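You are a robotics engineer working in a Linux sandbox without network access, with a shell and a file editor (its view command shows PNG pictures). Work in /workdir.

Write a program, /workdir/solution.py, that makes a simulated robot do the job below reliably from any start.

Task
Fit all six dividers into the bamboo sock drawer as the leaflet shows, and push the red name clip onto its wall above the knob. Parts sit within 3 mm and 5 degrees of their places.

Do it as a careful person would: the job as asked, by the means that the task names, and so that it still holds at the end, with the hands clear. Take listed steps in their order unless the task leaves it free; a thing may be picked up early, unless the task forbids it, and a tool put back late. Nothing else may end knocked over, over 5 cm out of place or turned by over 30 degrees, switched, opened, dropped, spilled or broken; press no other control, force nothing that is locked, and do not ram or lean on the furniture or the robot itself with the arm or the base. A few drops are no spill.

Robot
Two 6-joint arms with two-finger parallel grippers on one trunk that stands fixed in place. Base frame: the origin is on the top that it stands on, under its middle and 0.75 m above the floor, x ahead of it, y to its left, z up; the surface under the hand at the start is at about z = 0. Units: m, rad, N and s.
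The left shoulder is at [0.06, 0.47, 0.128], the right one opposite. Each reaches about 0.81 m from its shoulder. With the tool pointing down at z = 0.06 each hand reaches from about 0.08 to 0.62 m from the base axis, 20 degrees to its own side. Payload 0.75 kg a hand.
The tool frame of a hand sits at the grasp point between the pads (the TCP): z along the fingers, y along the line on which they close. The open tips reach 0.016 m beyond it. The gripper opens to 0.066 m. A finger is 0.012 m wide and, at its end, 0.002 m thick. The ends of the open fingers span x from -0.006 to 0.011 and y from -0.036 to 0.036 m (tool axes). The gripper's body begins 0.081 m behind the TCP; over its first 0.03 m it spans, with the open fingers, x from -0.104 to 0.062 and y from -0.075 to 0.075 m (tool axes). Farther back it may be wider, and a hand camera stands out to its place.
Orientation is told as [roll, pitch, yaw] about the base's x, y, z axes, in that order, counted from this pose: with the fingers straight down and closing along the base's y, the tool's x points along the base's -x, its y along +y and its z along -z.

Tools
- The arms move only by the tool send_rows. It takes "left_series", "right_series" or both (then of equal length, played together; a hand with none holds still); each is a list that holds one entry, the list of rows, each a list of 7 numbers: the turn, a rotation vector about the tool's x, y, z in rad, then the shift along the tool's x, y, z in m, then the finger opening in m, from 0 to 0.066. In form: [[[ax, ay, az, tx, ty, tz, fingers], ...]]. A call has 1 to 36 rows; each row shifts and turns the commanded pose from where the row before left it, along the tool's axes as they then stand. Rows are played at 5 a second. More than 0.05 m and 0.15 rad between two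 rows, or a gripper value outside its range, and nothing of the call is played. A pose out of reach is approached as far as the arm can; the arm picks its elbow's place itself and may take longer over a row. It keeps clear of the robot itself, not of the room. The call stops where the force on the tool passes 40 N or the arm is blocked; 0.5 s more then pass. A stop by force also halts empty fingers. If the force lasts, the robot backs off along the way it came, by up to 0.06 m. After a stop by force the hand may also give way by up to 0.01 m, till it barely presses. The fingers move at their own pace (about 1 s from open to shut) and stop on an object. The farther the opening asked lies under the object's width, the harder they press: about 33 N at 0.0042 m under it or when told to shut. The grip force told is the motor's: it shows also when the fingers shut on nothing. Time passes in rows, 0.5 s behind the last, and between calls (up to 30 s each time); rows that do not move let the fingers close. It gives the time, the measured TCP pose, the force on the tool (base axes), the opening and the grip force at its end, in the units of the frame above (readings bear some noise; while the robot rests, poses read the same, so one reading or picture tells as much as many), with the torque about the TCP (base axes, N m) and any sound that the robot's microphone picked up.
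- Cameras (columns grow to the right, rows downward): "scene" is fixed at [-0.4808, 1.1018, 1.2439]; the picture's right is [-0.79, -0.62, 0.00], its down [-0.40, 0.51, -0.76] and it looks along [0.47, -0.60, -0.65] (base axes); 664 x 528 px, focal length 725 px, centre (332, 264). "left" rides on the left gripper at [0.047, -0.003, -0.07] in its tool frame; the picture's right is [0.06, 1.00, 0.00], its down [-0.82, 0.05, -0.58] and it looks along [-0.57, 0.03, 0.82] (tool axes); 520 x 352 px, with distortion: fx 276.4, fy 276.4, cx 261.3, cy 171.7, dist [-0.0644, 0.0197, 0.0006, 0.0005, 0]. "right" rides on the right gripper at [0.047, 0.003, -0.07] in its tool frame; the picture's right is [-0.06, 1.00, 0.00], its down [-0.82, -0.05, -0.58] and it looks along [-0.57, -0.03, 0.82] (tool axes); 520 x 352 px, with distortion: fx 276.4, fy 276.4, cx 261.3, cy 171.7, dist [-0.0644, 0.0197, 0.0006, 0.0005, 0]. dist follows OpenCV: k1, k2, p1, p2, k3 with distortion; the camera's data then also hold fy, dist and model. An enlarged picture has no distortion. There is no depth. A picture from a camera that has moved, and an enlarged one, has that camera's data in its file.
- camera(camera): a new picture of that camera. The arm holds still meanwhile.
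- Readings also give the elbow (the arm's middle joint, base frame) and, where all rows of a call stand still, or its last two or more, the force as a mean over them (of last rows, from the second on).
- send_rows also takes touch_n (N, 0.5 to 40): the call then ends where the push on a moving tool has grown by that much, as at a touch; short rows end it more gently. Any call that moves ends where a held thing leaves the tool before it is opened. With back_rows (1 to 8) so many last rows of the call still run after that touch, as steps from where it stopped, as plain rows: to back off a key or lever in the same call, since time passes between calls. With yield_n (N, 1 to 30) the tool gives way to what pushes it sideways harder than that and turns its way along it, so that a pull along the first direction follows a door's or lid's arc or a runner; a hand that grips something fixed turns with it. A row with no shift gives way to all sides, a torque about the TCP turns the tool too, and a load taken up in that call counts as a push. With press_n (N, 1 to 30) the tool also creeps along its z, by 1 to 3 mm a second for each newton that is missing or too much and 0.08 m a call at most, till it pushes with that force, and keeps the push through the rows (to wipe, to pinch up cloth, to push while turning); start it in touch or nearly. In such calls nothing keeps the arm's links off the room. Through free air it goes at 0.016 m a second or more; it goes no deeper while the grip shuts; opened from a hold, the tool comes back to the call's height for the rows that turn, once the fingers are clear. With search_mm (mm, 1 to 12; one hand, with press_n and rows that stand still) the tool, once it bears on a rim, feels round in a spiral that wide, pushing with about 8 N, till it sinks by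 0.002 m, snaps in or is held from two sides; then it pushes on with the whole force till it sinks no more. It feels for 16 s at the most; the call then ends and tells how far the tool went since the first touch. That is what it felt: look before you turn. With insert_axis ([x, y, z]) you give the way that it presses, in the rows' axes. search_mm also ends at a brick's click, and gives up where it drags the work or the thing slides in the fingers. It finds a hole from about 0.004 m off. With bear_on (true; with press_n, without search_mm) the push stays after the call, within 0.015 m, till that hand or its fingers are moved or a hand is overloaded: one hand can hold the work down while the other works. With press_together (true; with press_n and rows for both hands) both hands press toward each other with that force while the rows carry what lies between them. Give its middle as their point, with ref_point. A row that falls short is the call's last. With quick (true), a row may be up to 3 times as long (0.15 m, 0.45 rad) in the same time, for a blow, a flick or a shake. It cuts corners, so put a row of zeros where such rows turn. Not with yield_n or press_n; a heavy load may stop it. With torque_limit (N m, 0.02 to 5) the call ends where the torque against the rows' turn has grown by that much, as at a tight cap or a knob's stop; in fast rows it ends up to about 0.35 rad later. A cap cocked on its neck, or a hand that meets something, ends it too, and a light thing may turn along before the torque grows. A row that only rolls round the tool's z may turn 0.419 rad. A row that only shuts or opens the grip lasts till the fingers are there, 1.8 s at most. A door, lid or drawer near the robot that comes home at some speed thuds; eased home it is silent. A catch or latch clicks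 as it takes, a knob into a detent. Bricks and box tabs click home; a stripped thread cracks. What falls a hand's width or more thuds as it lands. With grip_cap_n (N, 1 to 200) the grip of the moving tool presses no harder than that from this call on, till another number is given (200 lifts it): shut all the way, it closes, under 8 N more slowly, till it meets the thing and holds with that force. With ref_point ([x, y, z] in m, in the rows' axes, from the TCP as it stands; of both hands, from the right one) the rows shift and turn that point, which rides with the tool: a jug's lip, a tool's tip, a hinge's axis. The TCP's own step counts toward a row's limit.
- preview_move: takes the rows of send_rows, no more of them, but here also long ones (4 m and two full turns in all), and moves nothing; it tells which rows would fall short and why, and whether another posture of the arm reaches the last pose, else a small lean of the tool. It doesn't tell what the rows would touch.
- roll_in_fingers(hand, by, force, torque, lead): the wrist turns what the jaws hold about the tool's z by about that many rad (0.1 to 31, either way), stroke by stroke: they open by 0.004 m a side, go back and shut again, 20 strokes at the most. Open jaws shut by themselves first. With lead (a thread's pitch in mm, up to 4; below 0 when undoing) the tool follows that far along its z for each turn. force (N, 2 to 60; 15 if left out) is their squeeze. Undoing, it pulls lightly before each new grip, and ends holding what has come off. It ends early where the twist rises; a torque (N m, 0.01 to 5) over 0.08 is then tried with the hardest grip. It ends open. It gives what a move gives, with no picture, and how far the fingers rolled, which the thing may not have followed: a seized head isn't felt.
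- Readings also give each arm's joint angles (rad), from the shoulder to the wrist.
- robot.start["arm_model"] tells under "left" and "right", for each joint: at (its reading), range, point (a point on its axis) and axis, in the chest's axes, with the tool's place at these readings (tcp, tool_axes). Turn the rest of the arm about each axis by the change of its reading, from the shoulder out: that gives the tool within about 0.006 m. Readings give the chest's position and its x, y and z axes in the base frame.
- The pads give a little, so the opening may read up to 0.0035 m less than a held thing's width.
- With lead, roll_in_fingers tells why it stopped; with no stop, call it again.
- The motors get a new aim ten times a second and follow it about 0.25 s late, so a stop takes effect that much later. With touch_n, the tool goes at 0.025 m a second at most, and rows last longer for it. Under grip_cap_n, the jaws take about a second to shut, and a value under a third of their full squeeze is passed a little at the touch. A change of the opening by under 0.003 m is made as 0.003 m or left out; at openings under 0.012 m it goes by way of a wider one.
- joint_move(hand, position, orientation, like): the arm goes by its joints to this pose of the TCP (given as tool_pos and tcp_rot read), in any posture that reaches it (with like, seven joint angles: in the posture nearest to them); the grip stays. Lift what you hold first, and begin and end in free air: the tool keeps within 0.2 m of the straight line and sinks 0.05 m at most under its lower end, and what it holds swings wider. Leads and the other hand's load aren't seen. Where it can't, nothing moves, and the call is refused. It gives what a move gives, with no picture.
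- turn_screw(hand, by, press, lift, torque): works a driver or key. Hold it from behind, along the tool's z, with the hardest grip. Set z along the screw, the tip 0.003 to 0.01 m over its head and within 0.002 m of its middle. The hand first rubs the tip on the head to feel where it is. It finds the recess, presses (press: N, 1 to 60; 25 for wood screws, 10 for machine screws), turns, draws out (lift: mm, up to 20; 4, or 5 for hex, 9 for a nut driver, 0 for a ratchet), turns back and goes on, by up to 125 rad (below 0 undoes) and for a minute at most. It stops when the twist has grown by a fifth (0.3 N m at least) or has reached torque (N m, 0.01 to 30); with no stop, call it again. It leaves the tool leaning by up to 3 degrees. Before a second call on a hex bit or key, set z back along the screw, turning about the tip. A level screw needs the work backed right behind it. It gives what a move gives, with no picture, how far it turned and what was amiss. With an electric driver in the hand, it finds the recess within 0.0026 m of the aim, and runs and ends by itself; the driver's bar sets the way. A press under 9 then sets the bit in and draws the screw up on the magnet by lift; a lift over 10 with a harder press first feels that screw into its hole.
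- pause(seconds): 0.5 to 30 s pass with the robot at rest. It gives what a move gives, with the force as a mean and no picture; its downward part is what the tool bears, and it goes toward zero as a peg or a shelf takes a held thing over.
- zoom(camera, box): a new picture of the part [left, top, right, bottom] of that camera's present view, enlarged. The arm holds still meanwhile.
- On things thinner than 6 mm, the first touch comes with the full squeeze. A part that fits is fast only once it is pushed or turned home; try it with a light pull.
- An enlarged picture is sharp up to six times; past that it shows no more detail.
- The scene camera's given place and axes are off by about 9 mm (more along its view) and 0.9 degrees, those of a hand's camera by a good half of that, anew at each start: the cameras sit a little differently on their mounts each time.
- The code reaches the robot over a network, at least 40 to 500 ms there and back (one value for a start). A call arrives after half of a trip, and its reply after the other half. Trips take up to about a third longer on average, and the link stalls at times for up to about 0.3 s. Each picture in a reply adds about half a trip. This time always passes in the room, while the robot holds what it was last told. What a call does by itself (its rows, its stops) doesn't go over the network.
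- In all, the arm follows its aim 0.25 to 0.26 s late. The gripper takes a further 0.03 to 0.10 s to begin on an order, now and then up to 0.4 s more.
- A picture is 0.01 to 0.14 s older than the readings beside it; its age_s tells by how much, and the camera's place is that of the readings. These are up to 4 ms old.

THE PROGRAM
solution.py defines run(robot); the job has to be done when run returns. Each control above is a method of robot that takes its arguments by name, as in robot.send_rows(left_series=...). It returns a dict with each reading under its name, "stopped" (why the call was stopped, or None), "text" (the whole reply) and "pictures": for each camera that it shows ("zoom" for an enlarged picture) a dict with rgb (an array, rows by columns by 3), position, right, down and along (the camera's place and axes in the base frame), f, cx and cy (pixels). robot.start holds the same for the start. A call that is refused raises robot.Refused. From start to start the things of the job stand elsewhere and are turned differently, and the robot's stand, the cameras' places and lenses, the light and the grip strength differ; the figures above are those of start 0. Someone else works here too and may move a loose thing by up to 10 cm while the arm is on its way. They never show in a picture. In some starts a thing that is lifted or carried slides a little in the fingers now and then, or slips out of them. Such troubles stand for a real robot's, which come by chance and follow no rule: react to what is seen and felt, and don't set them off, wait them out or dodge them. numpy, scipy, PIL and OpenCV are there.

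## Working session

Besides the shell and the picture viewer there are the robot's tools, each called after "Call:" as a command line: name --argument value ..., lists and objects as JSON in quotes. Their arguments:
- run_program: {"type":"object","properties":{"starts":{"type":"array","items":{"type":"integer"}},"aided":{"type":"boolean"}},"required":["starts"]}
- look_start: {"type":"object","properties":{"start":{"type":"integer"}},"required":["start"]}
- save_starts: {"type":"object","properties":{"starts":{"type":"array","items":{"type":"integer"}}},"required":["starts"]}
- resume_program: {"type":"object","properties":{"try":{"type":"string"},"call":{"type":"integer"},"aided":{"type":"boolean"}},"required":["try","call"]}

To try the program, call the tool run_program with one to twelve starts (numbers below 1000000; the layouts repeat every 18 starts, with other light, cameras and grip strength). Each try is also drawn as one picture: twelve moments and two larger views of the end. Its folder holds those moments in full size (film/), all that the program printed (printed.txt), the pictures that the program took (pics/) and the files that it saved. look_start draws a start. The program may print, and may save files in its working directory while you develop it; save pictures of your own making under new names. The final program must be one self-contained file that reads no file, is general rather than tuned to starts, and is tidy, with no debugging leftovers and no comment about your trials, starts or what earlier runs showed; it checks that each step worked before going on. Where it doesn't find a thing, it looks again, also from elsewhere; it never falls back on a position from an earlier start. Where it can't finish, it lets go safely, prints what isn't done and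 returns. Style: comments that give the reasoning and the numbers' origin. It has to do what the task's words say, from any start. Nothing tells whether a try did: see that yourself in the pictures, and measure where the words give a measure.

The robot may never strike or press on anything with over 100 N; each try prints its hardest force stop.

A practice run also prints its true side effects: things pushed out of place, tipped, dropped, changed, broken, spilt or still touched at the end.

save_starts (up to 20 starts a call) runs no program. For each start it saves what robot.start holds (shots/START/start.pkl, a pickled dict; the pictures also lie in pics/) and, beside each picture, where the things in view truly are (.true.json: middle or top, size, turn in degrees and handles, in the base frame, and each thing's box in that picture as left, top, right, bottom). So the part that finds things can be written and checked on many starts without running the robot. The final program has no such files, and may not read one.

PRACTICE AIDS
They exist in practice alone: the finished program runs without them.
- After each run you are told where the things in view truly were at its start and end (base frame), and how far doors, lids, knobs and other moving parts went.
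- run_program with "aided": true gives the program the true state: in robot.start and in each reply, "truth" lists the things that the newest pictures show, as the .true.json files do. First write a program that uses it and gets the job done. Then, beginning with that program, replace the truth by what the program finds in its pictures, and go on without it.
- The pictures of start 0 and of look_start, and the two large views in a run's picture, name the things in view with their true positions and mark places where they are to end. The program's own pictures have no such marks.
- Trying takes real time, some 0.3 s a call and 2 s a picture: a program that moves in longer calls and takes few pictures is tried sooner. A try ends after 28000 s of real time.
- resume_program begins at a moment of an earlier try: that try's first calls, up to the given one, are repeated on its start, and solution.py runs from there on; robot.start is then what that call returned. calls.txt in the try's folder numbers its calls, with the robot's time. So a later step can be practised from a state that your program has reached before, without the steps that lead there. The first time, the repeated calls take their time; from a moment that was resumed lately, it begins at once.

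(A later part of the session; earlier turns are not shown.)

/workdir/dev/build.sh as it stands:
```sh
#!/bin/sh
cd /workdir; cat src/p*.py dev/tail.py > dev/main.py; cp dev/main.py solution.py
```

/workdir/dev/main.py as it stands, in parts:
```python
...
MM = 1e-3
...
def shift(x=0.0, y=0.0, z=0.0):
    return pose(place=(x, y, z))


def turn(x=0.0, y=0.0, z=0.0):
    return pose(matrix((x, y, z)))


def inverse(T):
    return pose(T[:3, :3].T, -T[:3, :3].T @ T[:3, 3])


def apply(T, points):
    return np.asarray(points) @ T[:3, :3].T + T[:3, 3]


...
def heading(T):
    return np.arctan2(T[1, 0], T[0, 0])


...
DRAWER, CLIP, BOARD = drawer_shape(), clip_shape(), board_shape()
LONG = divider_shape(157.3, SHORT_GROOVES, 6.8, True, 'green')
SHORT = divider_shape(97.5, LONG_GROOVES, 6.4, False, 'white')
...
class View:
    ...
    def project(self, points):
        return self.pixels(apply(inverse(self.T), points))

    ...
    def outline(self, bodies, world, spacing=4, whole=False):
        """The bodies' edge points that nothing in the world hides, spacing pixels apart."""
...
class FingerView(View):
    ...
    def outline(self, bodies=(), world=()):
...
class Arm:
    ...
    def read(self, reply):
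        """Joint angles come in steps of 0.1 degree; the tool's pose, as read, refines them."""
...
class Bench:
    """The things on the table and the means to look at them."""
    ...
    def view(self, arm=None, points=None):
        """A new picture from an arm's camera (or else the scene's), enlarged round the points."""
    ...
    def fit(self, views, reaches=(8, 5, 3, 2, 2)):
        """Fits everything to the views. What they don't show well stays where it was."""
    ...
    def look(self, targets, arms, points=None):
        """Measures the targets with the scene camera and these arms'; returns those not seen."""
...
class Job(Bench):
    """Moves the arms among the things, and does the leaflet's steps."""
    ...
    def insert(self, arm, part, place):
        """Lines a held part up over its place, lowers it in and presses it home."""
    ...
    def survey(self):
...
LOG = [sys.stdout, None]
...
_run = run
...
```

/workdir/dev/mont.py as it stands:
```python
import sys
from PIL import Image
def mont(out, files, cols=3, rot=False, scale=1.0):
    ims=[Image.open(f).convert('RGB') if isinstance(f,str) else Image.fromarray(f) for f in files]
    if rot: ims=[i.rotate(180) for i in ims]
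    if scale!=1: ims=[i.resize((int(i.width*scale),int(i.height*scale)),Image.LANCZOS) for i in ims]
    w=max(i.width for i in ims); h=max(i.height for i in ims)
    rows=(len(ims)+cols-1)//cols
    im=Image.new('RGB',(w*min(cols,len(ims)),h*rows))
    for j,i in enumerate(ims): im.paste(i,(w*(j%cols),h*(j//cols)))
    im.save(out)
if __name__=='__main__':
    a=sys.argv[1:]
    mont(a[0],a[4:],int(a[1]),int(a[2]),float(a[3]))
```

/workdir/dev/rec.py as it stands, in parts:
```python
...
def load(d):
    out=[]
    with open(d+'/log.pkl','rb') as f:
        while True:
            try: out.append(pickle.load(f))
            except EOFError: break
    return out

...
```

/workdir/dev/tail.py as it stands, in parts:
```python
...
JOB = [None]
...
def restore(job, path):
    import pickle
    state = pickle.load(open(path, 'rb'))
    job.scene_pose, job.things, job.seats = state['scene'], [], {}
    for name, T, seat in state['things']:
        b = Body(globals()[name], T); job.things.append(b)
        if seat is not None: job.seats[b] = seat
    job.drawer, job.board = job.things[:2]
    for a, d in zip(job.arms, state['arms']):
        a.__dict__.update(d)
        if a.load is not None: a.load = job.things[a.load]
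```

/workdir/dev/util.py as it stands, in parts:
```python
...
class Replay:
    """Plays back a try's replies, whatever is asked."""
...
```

Call:
run_program --starts '[0,1,3,5,9,15]' --aided true

```text
start 0: the program ran to its end; ended at 459 s after 211 calls; force stops 0; side effects: short divider is still touched; picture: runs/013_start0/film.png
truly, at the start (base frame, m): bamboo sock drawer middle [0.397, 0.11, 0.045], turned -90.0 degrees; long divider middle [0.392, 0.39, 0.038], turned 0.0 degrees; long divider middle [0.392, 0.335, 0.038], turned 0.0 degrees; short divider middle [0.352, -0.115, 0.038], turned 0.0 degrees; short divider middle [0.352, -0.16, 0.038], turned 0.0 degrees; short divider middle [0.352, -0.205, 0.038], turned 0.0 degrees; short divider middle [0.352, -0.25, 0.038], turned 0.0 degrees; red name clip middle [0.433, 0.49, 0.022], turned -99.0 degrees; grey work board middle [0.392, 0.11, 0.01], turned -90.0 degrees; sock drawer leaflet middle [0.704, 0.11, 0.133], turned -90.0 degrees
truly, at the end (base frame, m): bamboo sock drawer middle [0.397, 0.11, 0.045], turned -90.0 degrees; long divider middle [0.375, 0.11, 0.05], turned 90.0 degrees; long divider middle [0.439, 0.11, 0.05], turned -90.0 degrees; short divider middle [0.408, 0.202, 0.05], turned 0.0 degrees; short divider middle [0.406, 0.141, 0.102], turned -180.0 degrees; short divider middle [0.352, -0.205, 0.038], turned 0.0 degrees; short divider middle [0.352, -0.25, 0.038], turned 0.0 degrees; red name clip middle [0.433, 0.49, 0.022], turned -99.0 degrees; grey work board middle [0.392, 0.11, 0.01], turned -90.0 degrees; sock drawer leaflet middle [0.704, 0.11, 0.133], turned -90.0 degrees; base tier door frame middle [0.435, 0.581, 0.096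], turned to 90.0 degrees (shut 0.0, open 90.0); base tier left door middle [0.326, 0.581, 0.121], turned to 0.0 degrees (shut 0.0, open 150.0)
truly, parts that move: spray bottle trigger turns from 0 (shut) to 20 (open) degrees: -0 at the start, -0 to -0 on the way, -0 at the end; base tier front snap bead slides from 0 (shut) to 4 (open) mm: 0 at the start, 0 to 0 on the way, 0 at the end; base tier door frame turns from 0 (shut) to 90 (open) degrees: 90 at the start, 90 to 90 on the way, 90 at the end; base tier right door turns from 0 (shut) to 150 (open) degrees: 0 at the start, 0 to 0 on the way, 0 at the end; base tier left door turns from 0 (shut) to 150 (open) degrees: 0 at the start, 0 to 0 on the way, 0 at the end; base tier left side panel turns from 0 (shut) to 90 (open) degrees: 90 at the start, 90 to 90 on the way, 90 at the end
it is not to be seen over the drawer
211 <run_path>.Trouble: it is not to be seen over the drawer

start 1: the program ran to its end; ended at 769 s after 334 calls; force stops 0; side effects: none; picture: runs/013_start1/film.png
truly, at the start (base frame, m): bamboo sock drawer middle [0.355, 0.091, 0.045], turned -149.0 degrees; long divider middle [0.392, 0.39, 0.038], turned 0.0 degrees; long divider middle [0.392, 0.335, 0.038], turned 0.0 degrees; short divider middle [0.352, -0.115, 0.038], turned 0.0 degrees; short divider middle [0.352, -0.16, 0.038], turned 0.0 degrees; short divider middle [0.352, -0.205, 0.038], turned 0.0 degrees; short divider middle [0.352, -0.25, 0.038], turned 0.0 degrees; red name clip middle [0.361, 0.453, 0.022], turned 120.0 degrees; grey work board middle [0.392, 0.11, 0.01], turned -90.0 degrees; sock drawer leaflet middle [0.709, 0.126, 0.133], turned -91.0 degrees
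truly, at the end (base frame, m): bamboo sock drawer middle [0.355, 0.092, 0.045], turned -149.0 degrees; long divider middle [0.377, 0.055, 0.05], turned 31.0 degrees; long divider middle [0.344, 0.11, 0.05], turned 31.0 degrees; short divider middle [0.44, 0.131, 0.05], turned -59.0 degrees; short divider middle [0.387, 0.099, 0.05], turned -59.0 degrees; short divider middle [0.333, 0.067, 0.05], turned -59.0 degrees; short divider middle [0.28, 0.034, 0.05], turned 121.0 degrees; red name clip middle [0.309, 0.169, 0.071], turned 31.0 degrees; base tier left door middle [0.324, 0.585, 0.121], turned to 0.0 degrees (shut 0.0, open 150.0); sponge middle [0.26, -0.57, 0.016]; base tier front snap bead middle [0.433, 0.588, 0.217], slid to 0.0 (shut 0.0, open 0.004); grey work board middle [0.392, 0.11, 0.01], turned -90.0 degrees; base tier door frame middle [0.433, 0.586, 0.096], turned to 90.0 degrees (shut 0.0, open 90.0); base tier right door middle [0.542, 0.585, 0.121], turned to 0.0 degrees (shut 0.0, open 150.0)
truly, parts that move: base tier front snap bead slides from 0 (shut) to 4 (open) mm: 0 at the start, 0 to 0 on the way, 0 at the end; base tier door frame turns from 0 (shut) to 90 (open) degrees: 90 at the start, 90 to 90 on the way, 90 at the end; base tier right door turns from 0 (shut) to 150 (open) degrees: 0 at the start, 0 to 0 on the way, 0 at the end; base tier left door turns from 0 (shut) to 150 (open) degrees: 0 at the start, 0 to 0 on the way, 0 at the end; base tier left side panel turns from 0 (shut) to 90 (open) degrees: 90 at the start, 90 to 90 on the way, 90 at the end
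it has moved

start 3: the program ran to its end; ended at 824 s after 386 calls; force stops 0; side effects: sock tag is still touched; picture: runs/013_start3/film.png
truly, at the start (base frame, m): bamboo sock drawer middle [0.371, 0.121, 0.045], turned -7.0 degrees; long divider middle [0.392, 0.39, 0.038], turned 0.0 degrees; long divider middle [0.392, 0.335, 0.038], turned 0.0 degrees; short divider middle [0.352, -0.115, 0.038], turned 0.0 degrees; short divider middle [0.352, -0.16, 0.038], turned 0.0 degrees; short divider middle [0.352, -0.205, 0.038], turned 0.0 degrees; short divider middle [0.352, -0.25, 0.038], turned 0.0 degrees; red name clip middle [0.356, 0.455, 0.022], turned -102.0 degrees; grey work board middle [0.392, 0.11, 0.01], turned -90.0 degrees; sock drawer leaflet middle [0.711, 0.136, 0.133], turned -92.0 degrees; base tier front snap bead middle [0.38, 0.58, 0.217], slid to 0.0 (shut 0.0, open 0.004)
truly, at the end (base frame, m): bamboo sock drawer middle [0.371, 0.121, 0.045], turned -7.0 degrees; long divider middle [0.376, 0.162, 0.05], turned -7.0 degrees; long divider middle [0.368, 0.098, 0.05], turned -7.0 degrees; short divider middle [0.28, 0.142, 0.05], turned -97.0 degrees; short divider middle [0.342, 0.134, 0.05], turned -97.0 degrees; short divider middle [0.403, 0.126, 0.05], turned -97.0 degrees; short divider middle [0.465, 0.119, 0.05], turned 83.0 degrees; red name clip middle [0.357, 0.034, 0.1], turned -7.0 degrees; grey work board middle [0.392, 0.11, 0.01], turned -90.0 degrees; sock drawer leaflet middle [0.711, 0.136, 0.133], turned -92.0 degrees
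truly, parts that move: base tier front snap bead slides from 0 (shut) to 4 (open) mm: 0 at the start, 0 to 0 on the way, 0 at the end; base tier right door turns from 0 (shut) to 150 (open) degrees: 0 at the start, 0 to 0 on the way, 0 at the end; base tier door frame turns from 0 (shut) to 90 (open) degrees: 90 at the start, 90 to 90 on the way, 90 at the end; base tier left door turns from 0 (shut) to 150 (open) degrees: 0 at the start, 0 to 0 on the way, 0 at the end; base tier left side panel turns from 0 (shut) to 90 (open) degrees: 90 at the start, 90 to 90 on the way, 90 at the end
it is not to be seen over the drawer
386 <run_path>.Trouble: it is not to be seen over the drawer

start 5: the program ran to its end; ended at 135 s after 49 calls; force stops 0; side effects: none; picture: runs/013_start5/film.png
truly, at the start (base frame, m): bamboo sock drawer middle [0.413, 0.15, 0.045], turned -81.0 degrees; long divider middle [0.392, 0.44, 0.038], turned 0.0 degrees; long divider middle [0.392, 0.385, 0.038], turned 0.0 degrees; short divider middle [0.352, -0.065, 0.038], turned 0.0 degrees; short divider middle [0.352, -0.11, 0.038], turned 0.0 degrees; short divider middle [0.352, -0.155, 0.038], turned 0.0 degrees; short divider middle [0.352, -0.2, 0.038], turned 0.0 degrees; red name clip middle [0.426, 0.476, 0.022], turned -13.0 degrees; grey work board middle [0.392, 0.16, 0.01], turned -90.0 degrees
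truly, at the end (base frame, m): bamboo sock drawer middle [0.413, 0.15, 0.045], turned -81.0 degrees; long divider middle [0.392, 0.44, 0.038], turned 0.0 degrees; long divider middle [0.48, 0.171, 0.055], turned -79.0 degrees; short divider middle [0.352, -0.065, 0.038], turned 0.0 degrees; short divider middle [0.352, -0.11, 0.038], turned 0.0 degrees; short divider middle [0.352, -0.155, 0.038], turned 0.0 degrees; short divider middle [0.352, -0.2, 0.038], turned 0.0 degrees; red name clip middle [0.426, 0.476, 0.022], turned -13.0 degrees; grey work board middle [0.392, 0.16, 0.01], turned -90.0 degrees; sock drawer leaflet middle [0.711, 0.183, 0.133], turned -91.0 degrees
truly, parts that move: base tier left door turns from 0 (shut) to 150 (open) degrees: 0 at the start, 0 to 0 on the way, 0 at the end; base tier door frame turns from 0 (shut) to 90 (open) degrees: 90 at the start, 90 to 90 on the way, 90 at the end; base tier right door turns from 0 (shut) to 150 (open) degrees: 0 at the start, 0 to 0 on the way, 0 at the end; base tier front snap bead slides from 0 (shut) to 4 (open) mm: 0 at the start, 0 to 0 on the way, 0 at the end
it has moved
the left arm was stopped: stopped in row 27 (left hand): the held thing left the tool; the commanded pose is now the measured one
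49 <run_path>.Trouble: the left arm was stopped: stopped in row 27 (left hand): the held thing left the tool; the commanded pose is now the measured one

start 9: the program ran to its end; ended at 789 s after 390 calls; force stops 0; side effects: sock tag is still touched; picture: runs/013_start9/film.png
truly, at the start (base frame, m): bamboo sock drawer middle [0.371, 0.16, 0.045], turned 45.0 degrees; long divider middle [0.392, 0.44, 0.038], turned 0.0 degrees; long divider middle [0.392, 0.385, 0.038], turned 0.0 degrees; short divider middle [0.352, -0.065, 0.038], turned 0.0 degrees; short divider middle [0.352, -0.11, 0.038], turned 0.0 degrees; short divider middle [0.352, -0.155, 0.038], turned 0.0 degrees; short divider middle [0.352, -0.2, 0.038], turned 0.0 degrees; red name clip middle [0.466, 0.533, 0.022], turned 114.0 degrees; grey work board middle [0.392, 0.16, 0.01], turned -90.0 degrees; sock drawer leaflet middle [0.704, 0.16, 0.133], turned -90.0 degrees; base tier left door middle [0.331, 0.637, 0.121], turned to 0.0 degrees (shut 0.0, open 150.0); base tier door frame middle [0.44, 0.637, 0.096], turned to 90.0 degrees (shut 0.0, open 90.0)
truly, at the end (base frame, m): bamboo sock drawer middle [0.371, 0.16, 0.045], turned 45.0 degrees; long divider middle [0.341, 0.19, 0.05], turned 45.0 degrees; long divider middle [0.387, 0.145, 0.05], turned -135.0 degrees; short divider middle [0.429, 0.234, 0.05], turned -44.0 degrees; short divider middle [0.385, 0.19, 0.05], turned 135.0 degrees; short divider middle [0.342, 0.145, 0.05], turned -44.0 degrees; short divider middle [0.299, 0.101, 0.05], turned -45.0 degrees; red name clip middle [0.435, 0.095, 0.104], turned -135.0 degrees; grey work board middle [0.392, 0.16, 0.01], turned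 -90.0 degrees; sock drawer leaflet middle [0.704, 0.16, 0.133], turned -90.0 degrees
truly, parts that move: base tier left door turns from 0 (shut) to 150 (open) degrees: 0 at the start, 0 to 0 on the way, 0 at the end; base tier door frame turns from 0 (shut) to 90 (open) degrees: 90 at the start, 90 to 90 on the way, 90 at the end; spray bottle trigger turns from 0 (shut) to 20 (open) degrees: -0 at the start, -0 to -0 on the way, -0 at the end; base tier right door turns from 0 (shut) to 150 (open) degrees: 0 at the start, 0 to 0 on the way, 0 at the end; base tier front snap bead slides from 0 (shut) to 4 (open) mm: 0 at the start, 0 to 0 on the way, 0 at the end; base tier left side panel turns from 0 (shut) to 90 (open) degrees: 90 at the start, 90 to 90 on the way, 90 at the end; base tier right side panel turns from 0 (shut) to 90 (open) degrees: 90 at the start, 90 to 90 on the way, 90 at the end
it is not to be seen over the drawer
390 <run_path>.Trouble: it is not to be seen over the drawer

start 15: the program ran to its end; ended at 173 s after 98 calls; force stops 0; side effects: none; picture: runs/013_start15/film.png
truly, at the start (base frame, m): bamboo sock drawer middle [0.438, 0.147, 0.045], turned -86.0 degrees; long divider middle [0.392, 0.39, 0.038], turned 0.0 degrees; long divider middle [0.392, 0.335, 0.038], turned 0.0 degrees; short divider middle [0.352, -0.115, 0.038], turned 0.0 degrees; short divider middle [0.352, -0.16, 0.038], turned 0.0 degrees; short divider middle [0.352, -0.205, 0.038], turned 0.0 degrees; short divider middle [0.352, -0.25, 0.038], turned 0.0 degrees; red name clip middle [0.386, 0.419, 0.022], turned -170.0 degrees; grey work board middle [0.392, 0.11, 0.01], turned -90.0 degrees; sock drawer leaflet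 middle [0.71, 0.073, 0.133], turned -91.0 degrees; base tier left door middle [0.331, 0.587, 0.121], turned to 0.0 degrees (shut 0.0, open 150.0); base tier front snap bead middle [0.44, 0.589, 0.217], slid to 0.0 (shut 0.0, open 0.004)
truly, at the end (base frame, m): bamboo sock drawer middle [0.438, 0.147, 0.045], turned -86.0 degrees; long divider middle [0.391, 0.362, 0.023], turned 0.0 degrees; long divider middle [0.48, 0.15, 0.05], turned -86.0 degrees; short divider middle [0.352, -0.115, 0.038], turned 0.0 degrees; short divider middle [0.352, -0.16, 0.038], turned 0.0 degrees; short divider middle [0.352, -0.205, 0.038], turned 0.0 degrees; short divider middle [0.352, -0.25, 0.038], turned 0.0 degrees; red name clip middle [0.386, 0.419, 0.022], turned -170.0 degrees; base tier door frame middle [0.44, 0.587, 0.096], turned to 90.0 degrees (shut 0.0, open 90.0); base tier left door middle [0.331, 0.587, 0.121], turned to 0.0 degrees (shut 0.0, open 150.0); grey work board middle [0.392, 0.11, 0.01], turned -90.0 degrees; base tier front snap bead middle [0.44, 0.589, 0.217], slid to 0.0 (shut 0.0, open 0.004); base tier right door middle [0.549, 0.587, 0.121], turned to 0.0 degrees (shut 0.0, open 150.0); sock drawer leaflet middle [0.71, 0.073, 0.133], turned -91.0 degrees; base tier middle [0.44, 0.788, 0.019], turned 0.0 degrees; rolled socks middle [0.75, 0.622, 0.026]
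truly, parts that move: base tier left door turns from 0 (shut) to 150 (open) degrees: 0 at the start, 0 to 0 on the way, 0 at the end; base tier front snap bead slides from 0 (shut) to 4 (open) mm: 0 at the start, 0 to 0 on the way, 0 at the end; base tier door frame turns from 0 (shut) to 90 (open) degrees: 90 at the start, 90 to 90 on the way, 90 at the end; base tier right door turns from 0 (shut) to 150 (open) degrees: 0 at the start, 0 to 0 on the way, 0 at the end; base tier left side panel turns from 0 (shut) to 90 (open) degrees: 90 at the start, 90 to 90 on the way, 90 at the end
the left arm was stopped: stopped in row 8 (left hand): the held thing left the tool; the commanded pose is now the measured one
98 <run_path>.Trouble: the left arm was stopped: stopped in row 8 (left hand): the held thing left the tool; the commanded pose is now the measured one
```

```bash
cd /workdir; for s in 0 3 9; do echo "== $s"; grep -v "bias\|File\|  [~a-z_]" runs/013_start$s/log.txt | tail -14 | cut -c1-150; done; for s in 1 5; do echo "== $s"; grep -v "bias\|File\|  [~a-z_]" runs/013_start$s/log.txt | grep -B6 -A8 "TROUBLE it has moved" | cut -c1-150; done; echo == 15;  grep -v "bias\|File\|  [~a-z_]" runs/013_start15/log.txt | tail -10 | cut -c1-150
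```

```text
== 0
[197|63] refind [0.46, 0.66, 0.45, 0.5, 0.66] [  1.3   0.8  -4.4  12.5 -35.7  -0.1]
[197|64] again [0.78, 0.68] [0.76, 0.66, 0.8]
[197|64] ends [ 2.5  1.6 15.7  2.4  1.3 21.9] grip [ -3.2   0.1   3.7  -3.7 -38.1  -0.5]
[206|65] look [0.79, 0.62] [0.79, 0.68, 0.74]
[206|68] refind [0.63, 0.65, 0.25, 0.62, 0.65] [ 1.6 -1.  -0.7 -3.1 -4.9 -3.5]
[206|69] again [0.79, 0.63] [0.79, 0.68, 0.75]
[206|70] ends [ 0.7 -0.8  2.6  0.7 -0.6  1.7] grip [ -3.4   0.1   3.7  -3.9 -37.2   0.2]
[210|71] look [0.77, 0.58] [0.77, 0.68, 0.75]
[210|74] refind [0.58, 0.58, 0.58, 0.44, 0.55] [-1.1  1.2  0.   1.8  2.9 -1.3]
[210|75] again [0.77, 0.58] [0.77, 0.68, 0.74]
[210|75] TROUBLE it is not to be seen over the drawer
[211|75] Traceback (most recent call last):
<run_path>.Trouble: it is not to be seen over the drawer

== 3
[371|100] travel left 1 [358.2  47.1 134.4]
[372|101] travel right 1 [307.2 -49.9 214.1]
[376|103] look [0.67, 0.71] [0.7, 0.69, 0.79]
[376|124] refind [0.67, 0.67, 0.67, 0.5, 0.48, 0.49] [ 0.1  0.2 -0.1  0.4  0.1  0.9]
[376|125] again [0.67, 0.7] [0.7, 0.68, 0.79]
[376|125] ends [ 1.5 -1.6 27.5  1.5 -1.7 27.6] grip [-0.2  0.1  1.  -1.3 -5.  -2.8]
[385|127] look [0.67, 0.52] [0.71, 0.66, 0.75]
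[385|146] refind [0.67, 0.67, 0.42, 0.36, 0.46, 0.56] [-0.4  0.1  0.1 -0.  -1.2 -0.6]
[385|147] refind [0.55, 0.54, 0.56, 0.55, 0.57] [-0.8  0.4 -1.1 14.4 -0.7  5.5]
[385|148] again [0.67, 0.57] [0.71, 0.65, 0.76]
[385|148] TROUBLE it is not to be seen over the drawer
[386|148] Traceback (most recent call last):
<run_path>.Trouble: it is not to be seen over the drawer

== 9
[375|117] width 16.8
[376|117] travel left 1 [423.9  82.6 133.2]
[378|118] travel right 1 [461.6 -90.6 248.9]
[382|119] look [0.87, 0.64] [0.94, 0.69, 0.82]
[382|123] refind [0.67, 0.62, 0.6, 0.53, 0.56] [-0.4  0.7  0.2 -6.7  2.7  1. ]
[382|124] again [0.87, 0.62] [0.94, 0.69, 0.82]
[382|124] ends [-0.8  0.1 25.3 -0.8  0.2 25.7] grip [-0.6 -0.2  1.   0.4 11.6 -3. ]
[389|125] look [0.87, 0.55] [0.9, 0.66, 0.82]
[389|129] refind [0.55, 0.55, 0.56, 0.56, 0.57] [ 0.3 -1.   0.4 -9.  -1.  -5.9]
[389|130] again [0.87, 0.54] [0.91, 0.66, 0.82]
[389|130] TROUBLE it is not to be seen over the drawer
[390|130] Traceback (most recent call last):
<run_path>.Trouble: it is not to be seen over the drawer

== 1
[291|94] === part 0.02 [  0.  -99.5  49. ]
[291|94] grip left 0.0 [ 0.  0. 28.]
[291|94] travel left 1 [356.5 447.1  96.2]
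[294|94] look [0.0] [0.0, 0.0]
[294|95] refind [0.0, 0.0, 0.0, 0.0, 0.0, 0.79] [ -49.   -29.8    1.1    6.7    2.9 -231.6]
[294|95] again [0.79] [0.82, 0.54]
[294|95] TROUBLE it has moved
[294|95] === part 0.02 [  0.  -99.5  49. ]
[294|95] grip left 0.0 [ 0.  0. 28.]
[294|95] travel left 1 [307.2 416.8  97.6]
[298|95] look [0.82] [0.74, 0.82]
[302|95] at grip [ 0.1  0.4 -0.5  1.  -1.2  1.3]
[303|95] width 16.7
[305|95] travel left 1 [299.9 163.1 133.2]
[306|96] travel right 1 [303.   42.1 218.8]
== 5
[36|27] === part 0.16 [  0. -32.  12.]
[36|27] grip left 0.0 [ 0.  0. 52.]
[36|27] travel left 1 [392.7 387.  121. ]
[39|28] look [0.59] [0.74, 0.76]
[39|30] refind [0.57, 0.76, 0.71, 0.66, 0.57, 0.46] [-10.6  -0.3  18.3   9.3 197.8   7.4]
[39|30] again [0.8] [0.75, 0.8]
[39|30] TROUBLE it has moved
[39|30] === part 0.16 [  0. -32.  12.]
[39|30] grip left 0.0 [ 0.  0. 52.]
[39|31] travel left 1 [403.5 385.9 137.5]
[42|31] look [0.63] [0.7, 0.78]
[42|33] refind [0.7, 0.7, 0.76, 0.77, 0.64, 0.53] [  2.8  -0.4   3.7   0.1 -60.1  -0.7]
[42|33] again [0.74] [0.71, 0.8]
[44|33] at grip [ 0.3 -0.4 -1.6  1.6  0.8  3. ]
[45|33] width 4.0
== 15
[89|36] === part 0.16 [ 0. 32. 12.]
[89|37] grip left 0.0 [ 0.  0. 52.]
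[89|37] travel left 3 [390.3 375.3 120.7]
[92|37] look [0.74] [0.85, 0.75]
[94|37] at grip [-0.2 -0.1 -1.2 -2.1  3.6 -1.8]
[95|37] width 4.2
[97|37] TROUBLE the left arm was stopped: stopped in row 8 (left hand): the held thing left the tool; the commanded pose is now the measured one
[98|37] Traceback (most recent call last):
<run_path>.Trouble: the left arm was stopped: stopped in row 8 (left hand): the held thing left the tool; the commanded pose is now the measured one
```

```bash
cd /workdir && python dev/mont.py pics/a.png 1 0 1 $(ls runs/013_start0/looks/* | tail -1) $(ls runs/013_start3/looks/* | tail -1)
```

```text
(no output)
```

View /workdir/pics/a.png

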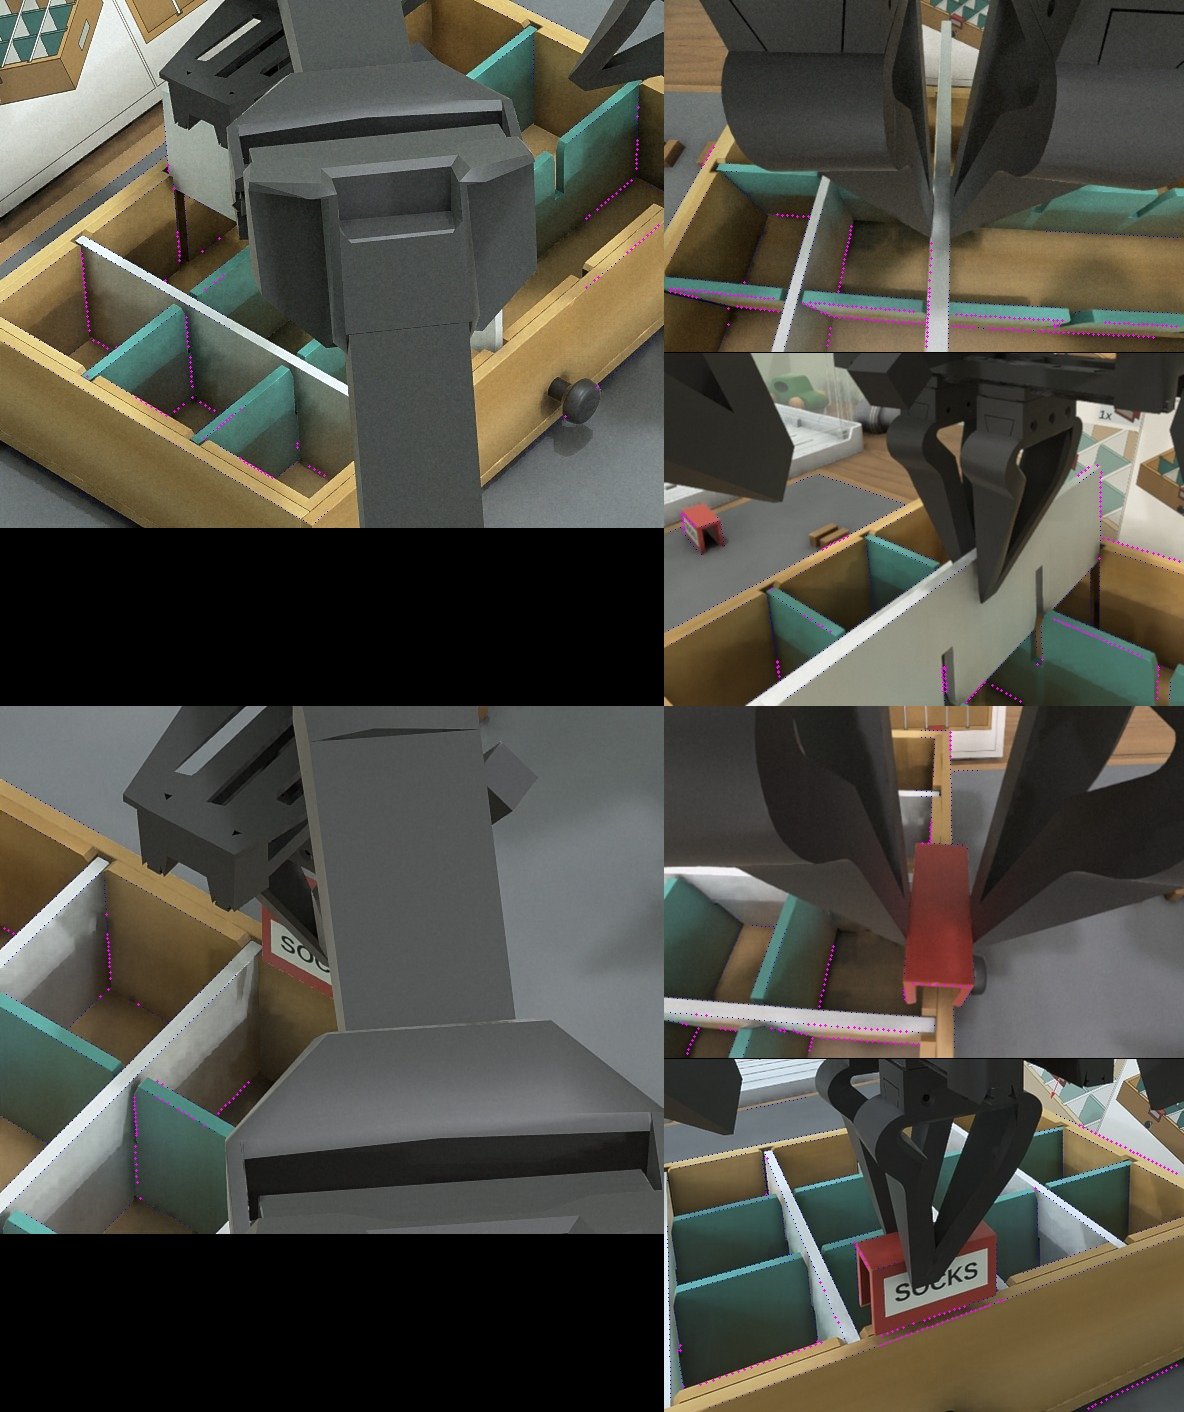

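```bash
cd /workdir && python - <<'EOF'
from PIL import Image
import glob
a=Image.open(sorted(glob.glob('runs/013_start0/looks/*'))[-1]); b=Image.open(sorted(glob.glob('runs/013_start3/looks/*'))[-1]); c=Image.open(sorted(glob.glob('runs/013_start9/looks/*'))[-1])
ims=[a.crop((870,220,1010,352)),b.crop((870,125,1010,315)),b.crop((840,500,1020,660)),c.crop((870,125,1010,315)),c.crop((840,480,1020,660)),a.crop((1020,440,1140,620))]
W=Image.new('RGB',(1500,1140))
for i,m in enumerate(ims):
    k=min(500/m.width,570/m.height); W.paste(m.resize((int(m.width*k),int(m.height*k)),Image.BICUBIC),(500*(i%3),570*(i//3)))
W.save('pics/a.png')
EOF
python dev/mont.py pics/b.png 2 0 1 $(ls runs/013_start5/mine/* | tail -1) $(ls runs/013_start15/mine/* | tail -1); python dev/mont.py pics/c.png 1 0 1 runs/013_start5/looks/039.jpg
```

```text
(no output)
```

View /workdir/pics/a.png

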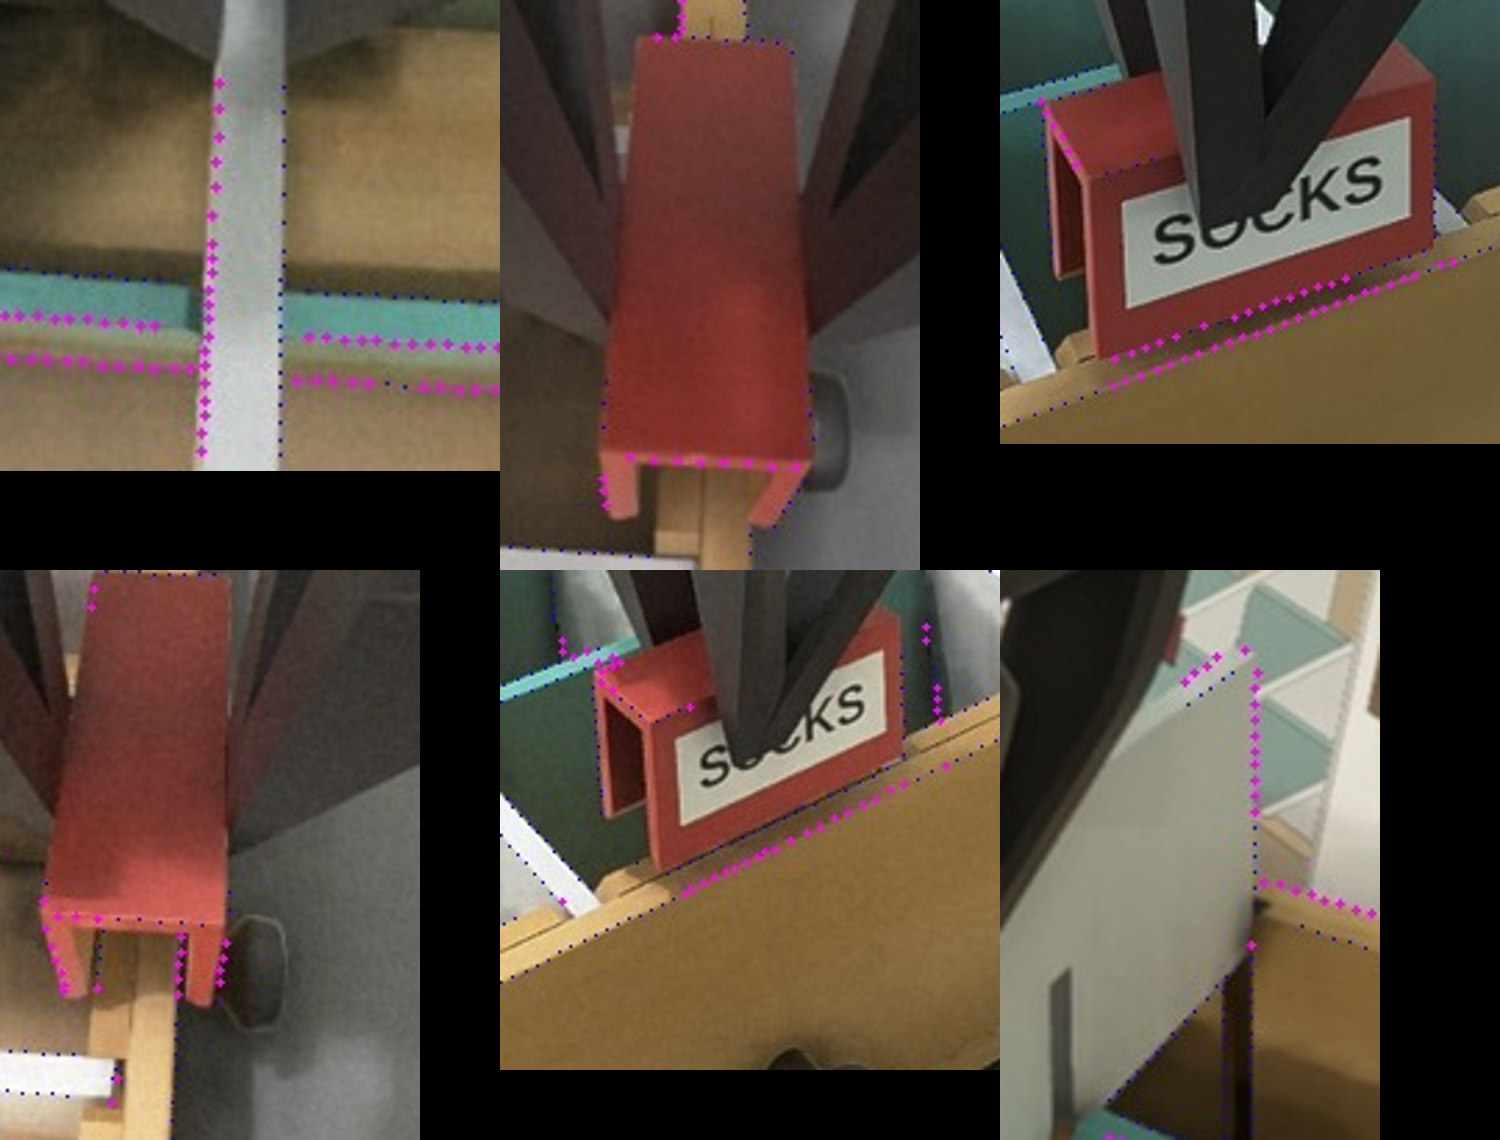

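View /workdir/pics/b.png

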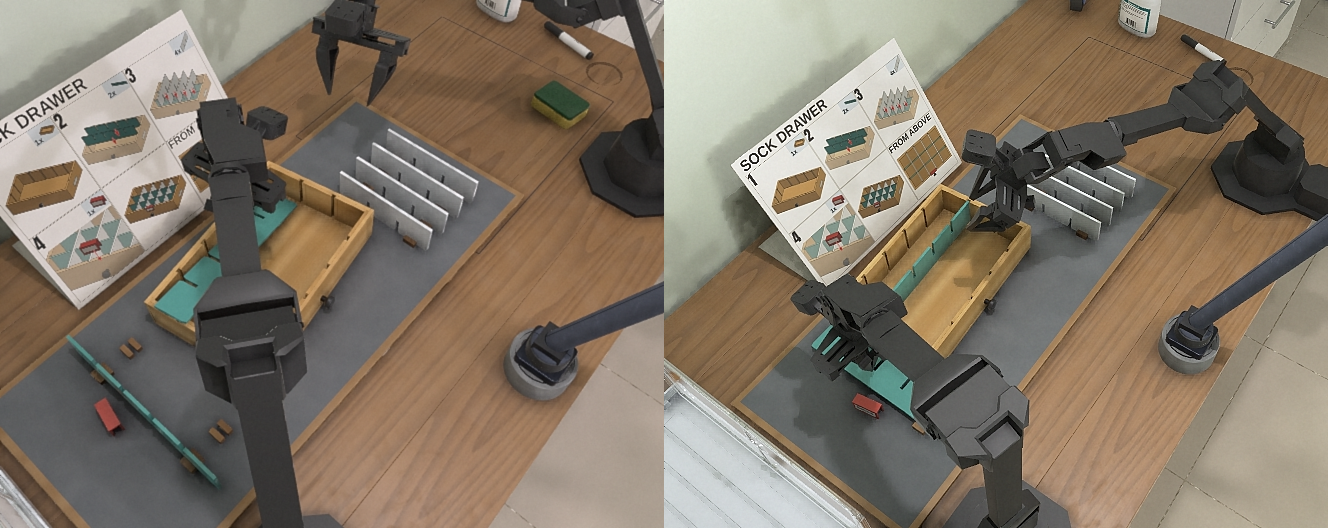

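View /workdir/pics/c.png

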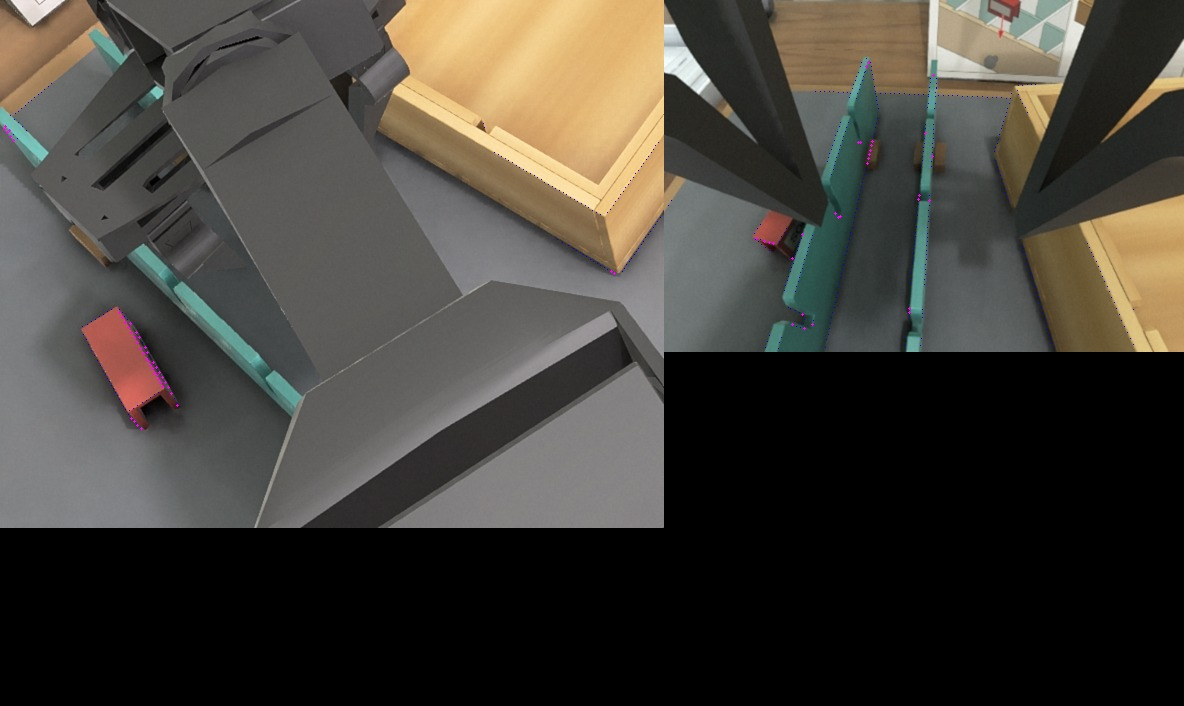

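```bash
cd /workdir && grep -v "bias\|File\|  [~a-z_]" runs/013_start1/log.txt | tail -22 | cut -c1-130; grep -h "down\|push" runs/013_start{0,3,9}/log.txt | cut -c1-110; grep -h -A3 "grip left 0.0" runs/013_start9/log.txt | grep "look" ; python - <<'EOF'
import sys; sys.path.insert(0,'dev')
import rec
for run,ns in (('013_start15',(95,96,97)),('013_start5',(46,47,48))):
  L=rec.load('runs/'+run)
  for n in ns:
    r=L[n][3]; print(n,r['time'],r['left_tool_pos'],r['left_grip_width'],r['left_grip_force'],[k for k in r if 'sound' in k or 'hear' in k], len(L[n][2]['left_series'][0]))
  print([t for t in L[-1][3]['truth'] if 'long' in t['name']]); print(L[ns[-1]][3]['text'][:250])
EOF
```

```text
[306|96] travel right 1 [303.   42.1 218.8]
[310|97] look [0.68, 0.69] [0.64, 0.7, 0.86]
[310|97] ends [-0.9  2.1 26.4 -0.9  2.5 26. ] grip [ 0.7  0.3 -0.6 -1.9  3.9 -4.4]
[316|98] look [0.57, 0.6] [0.6, 0.68, 0.77]
[316|108] refind [0.57, 0.57, 0.55, 0.48, 0.52, 0.64] [  0.6  -1.6   2.5 -21.3 -11.9  -0. ]
[316|108] refind [0.54, 0.54, 0.55, 0.56, 0.53] [ 0.1 -0.6  0.6  7.1 -0.3 -0.4]
[316|109] again [0.64, 0.59] [0.69, 0.68, 0.76]
[316|109] ends [-0.  -0.7  6.5 -0.  -0.8  6.7] grip [ 0.9 -0.  -0.8 -8.9  1.  -4. ]
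[323|110] look [0.62, 0.67] [0.72, 0.64, 0.73]
[323|120] refind [0.63, 0.63, 0.63, 0.52, 0.58, 0.59] [ 0.1 -0.   0.1 -0.2 -0.   0.2]
[323|121] refind [0.57, 0.57, 0.58, 0.57, 0.58] [ 0.1  0.2 -0.  -2.9 -4.4 -0.8]
[323|122] again [0.62, 0.68] [0.72, 0.65, 0.73]
[323|122] ends [-0.5  0.1 -5.8 -0.5  0.1 -5.7] grip [ 0.5 -0.1 -0.3 -5.1 -3.  -2.3]
[325|122] down [ 0.1 -0.2  1.2  0.1  0.   1.2]
[331|123] look [0.64, 0.66] [0.74, 0.65, 0.7]
[331|132] refind [0.62, 0.62, 0.66, 0.62, 0.61, 0.54] [ 0.9  0.5 -0.   0.2  0.6  0.5]
[331|133] refind [0.63, 0.63, 0.66, 0.61, 0.64] [-1.2  0.1  0.3 14.4 -2.7 -3. ]
[331|134] again [0.63, 0.7] [0.75, 0.67, 0.71]
[331|134] ends [  0.4   0.9 -22.9   0.3   0.7 -22.6] grip [ 0.5 -0.1 -0.3 -5.1 -3.  -2.3]
[334|135] look [0.6] [0.69]
[334|142] refind [0.53, 0.63, 0.65, 0.49, 0.52, 0.7] [-1.4  2.  -1.6 29.  19.2 -1.5]
[334|143] again [0.7] [0.76]
[70|34] down [0.  0.4 0.4 0.  0.3 0.2]
[101|41] down [ 0.5  0.  -0.2  0.5  0.2  0.5]
[164|54] down [ 1.  -0.1  0.1  1.  -0.6 -0.4]
[72|33] down [-0.7  0.9  0.5 -0.7  0.2 -0.3]
[107|39] down [ 0.4 -0.3  0.5  0.4 -0.1 -0.3]
[168|51] down [ 0.8 -0.4 -0.2  0.8 -0.4  0. ]
[219|61] down [ 0.3  1.3 -0.3  0.3  1.1 -1. ]
[272|71] down [ 0.7  0.7 -0.3  0.7  0.4 -0.9]
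[354|98] down [-0.   0.6 -0.1 -0.   0.3 -0.4]
[69|33] down [-0.2 -0.6  0.7 -0.2 -0.3  0.6]
[105|39] down [ 0.1  0.5 -0.2  0.1  0.7  0.6]
[175|62] down [ 0.8  0.2  0.7  0.8  0.7 -0.3]
[230|77] down [-0.1 -0.1  0.3 -0.1 -0.7  1.7]
[294|95] down [ 0.1 -0.4  0.1  0.1  0.1  0.1]
[362|115] down [ 0.5 -0.4  0.5  0.5 -0.7  0.3]
[78|35] look [0.83] [0.78, 0.83]
[127|45] look [0.9] [0.98, 0.83, 0.73]
[198|67] look [0.91] [0.88, 0.91, 0.77]
[253|83] look [0.93] [0.95, 0.79, 0.8]
[316|99] look [0.92] [0.95, 0.8, 0.79]
[371|117] look [0.78] [0.59, 0.68]
95 169.8 [0.3908, 0.3901, 0.0611] 0.0042 32.9 [] 2
96 171.8 [0.3896, 0.389, 0.1239] 0.0 26.1 [] 14Traceback (most recent call last):
  File "<stdin>", line 6, in <module>
KeyError: 'left_series'
```

```bash
cd /workdir/dev && cat > dump.py <<'EOF'
# replays a run and stores the state before every look
from util import *
import io,os
run=sys.argv[1]; R=Replay(run); main.LOG[0]=io.StringIO(); main.show=lambda *a:None
shapes = dict(DRAWER=DRAWER, BOARD=BOARD, LONG=LONG, SHORT=SHORT, CLIP=CLIP)
def snap(job):
    return dict(scene=job.scene_pose, things=[([k for k, v in shapes.items() if v is b.shape][0], b.T, job.seats.get(b)) for b in job.things],
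                 arms=[{k: (job.things.index(v) if k == 'load' and v else v) for k, v in a.__dict__.items() if k not in ('robot', 'lens')} for a in job.arms])
out=[]; look=Bench.look
def wrapped(self,targets,arms,points=None):
    out.append(dict(n=R.n,state=snap(self),targets=[self.things.index(t) for t in targets],arms=[self.arms.index(a) for a in arms],points=points))
    r=look(self,targets,arms,points); out[-1]['after']=snap(self); return r
Bench.look=wrapped
refind=Bench.refind
Bench.refind=lambda s,b,v: None if b is s.drawer else refind(s,b,v)
try: main._run(R)
except (Trouble,Done) as e: print(repr(e))
print(run,len(out),R.n,len(R.L)); pickle.dump(out,open(f'/workdir/runs/{run}/looks.pkl','wb'))
EOF
(for s in 0 3 5; do python dump.py 013_start$s; done) & (for s in 1 9 15; do python dump.py 013_start$s; done); wait
```

```text
it is not to be seen over the drawer
Trouble('it is not to be seen over the drawer')
013_start0 23 211 212
it has moved
it is not to be seen over the drawer
Trouble('it is not to be seen over the drawer')
013_start1 36 321 335
it is not to be seen over the drawer
Trouble('it is not to be seen over the drawer')
013_start3 43 386 387
it has moved
the left arm was stopped: stopped in row 27 (left hand): the held thing left the tool; the commanded pose is now the measured one
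Trouble('the left arm was stopped: stopped in row 27 (left hand): the held thing left the tool; the commanded pose is now the measured one')
013_start5 2 49 50
it is not to be seen over the drawer
Trouble('it is not to be seen over the drawer')
013_start9 45 390 391
the left arm was stopped: stopped in row 8 (left hand): the held thing left the tool; the commanded pose is now the measured one
Trouble('the left arm was stopped: stopped in row 8 (left hand): the held thing left the tool; the commanded pose is now the measured one')
013_start15 8 98 99
```

```bash
cd /workdir/dev && python - <<'EOF'
s=open('tail.py').read()
s=s.replace("    state = pickle.load(open(path, 'rb'))\n","    state = pickle.load(open(path, 'rb')) if isinstance(path, str) else __import__('copy').deepcopy(path)\n")
open('tail.py','w').write(s)
EOF
sh build.sh; cat > looks.py <<'EOF'
from util import *
import io
def looks(run,pick=None):
    R=Replay(run); j=main.JOB[0]=Job(R)
    for k in pickle.load(open(f'/workdir/runs/{run}/looks.pkl','rb')):
        if pick and not pick(k): continue
        restore(j,k['state']); R.n=k['n']
        yield j,k,[j.things[i] for i in k['targets']],[j.arms[i] for i in k['arms']]
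def views_of(j,k,targets,arms):
    j.robot.n=k['n']
    return [j.view(a,None) for a in [None,*arms]]
def unwarp(view,T,xr,zr,k=10,axes=(0,2)):
    xs=np.arange(xr[0],xr[1],1/k); zs=np.arange(zr[1],zr[0],-1/k)
    P=np.zeros((len(zs),len(xs),3)); P[...,axes[0]]=xs*MM; P[...,axes[1]]=zs[:,None]*MM
    px=np.float32(view.project(apply(T,P)))
    return cv2.remap(view.rgb,px[...,0],px[...,1],cv2.INTER_CUBIC)
EOF
cat > t16.py <<'EOF'
from looks import *
ims=[];ims2=[]
for run in ('013_start1','013_start3','013_start9'):
    for j,k,t,a in looks(run,lambda k:len(k['targets'])==2 and k['state']['things'][k['targets'][1]][0]=='CLIP'):
        v=views_of(j,k,t,a); j.fit(v); c=t[1]
        e=apply(inverse(c.T),v[2].T[:3,3]); e1=apply(inverse(c.T),v[1].T[:3,3])
        im=np.hstack([unwarp(v[2],c.T@shift(y=.009*np.sign(e[1])),(-30,30),(-5,30),8),unwarp(v[2],c.T@shift(x=.024*np.sign(e[0])),(-15,15),(-5,30),8,(1,2)),unwarp(v[1],c.T@shift(x=.024*np.sign(e1[0])),(-15,15),(-5,30),8,(1,2))])
        im[::40,::4]=(0,255,255); im[::4,::40]=(0,255,255); ims.append(im); break
mont('/workdir/pics/a.png',ims,1)
R=Replay('013_start3'); main.LOG[0]=io.StringIO(); j=main.JOB[0]=Job(R); j.survey(); V=j.survey_views
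for b in [min((b for b in j.things if b.shape is s),key=lambda b:-b.T[1,3]) for s in (LONG,SHORT)]:
  sc=[(len(v.outline([b],j.things).points),i) for i,v in enumerate(V)]
  for _,i in sorted(sc)[::-1][:3]:
    im=unwarp(V[i],shift(*b.T[:2,3],0.02)@turn(z=heading(b.T)),(-160,160),(-30,30),3,(0,1)); im[::30,::4]=(0,255,255); im[::4,::30]=(0,255,255); im[:,480]=255; ims2.append(im)
mont('/workdir/pics/b.png',ims2,1)
EOF
python t16.py
```

```text
(no output)
```

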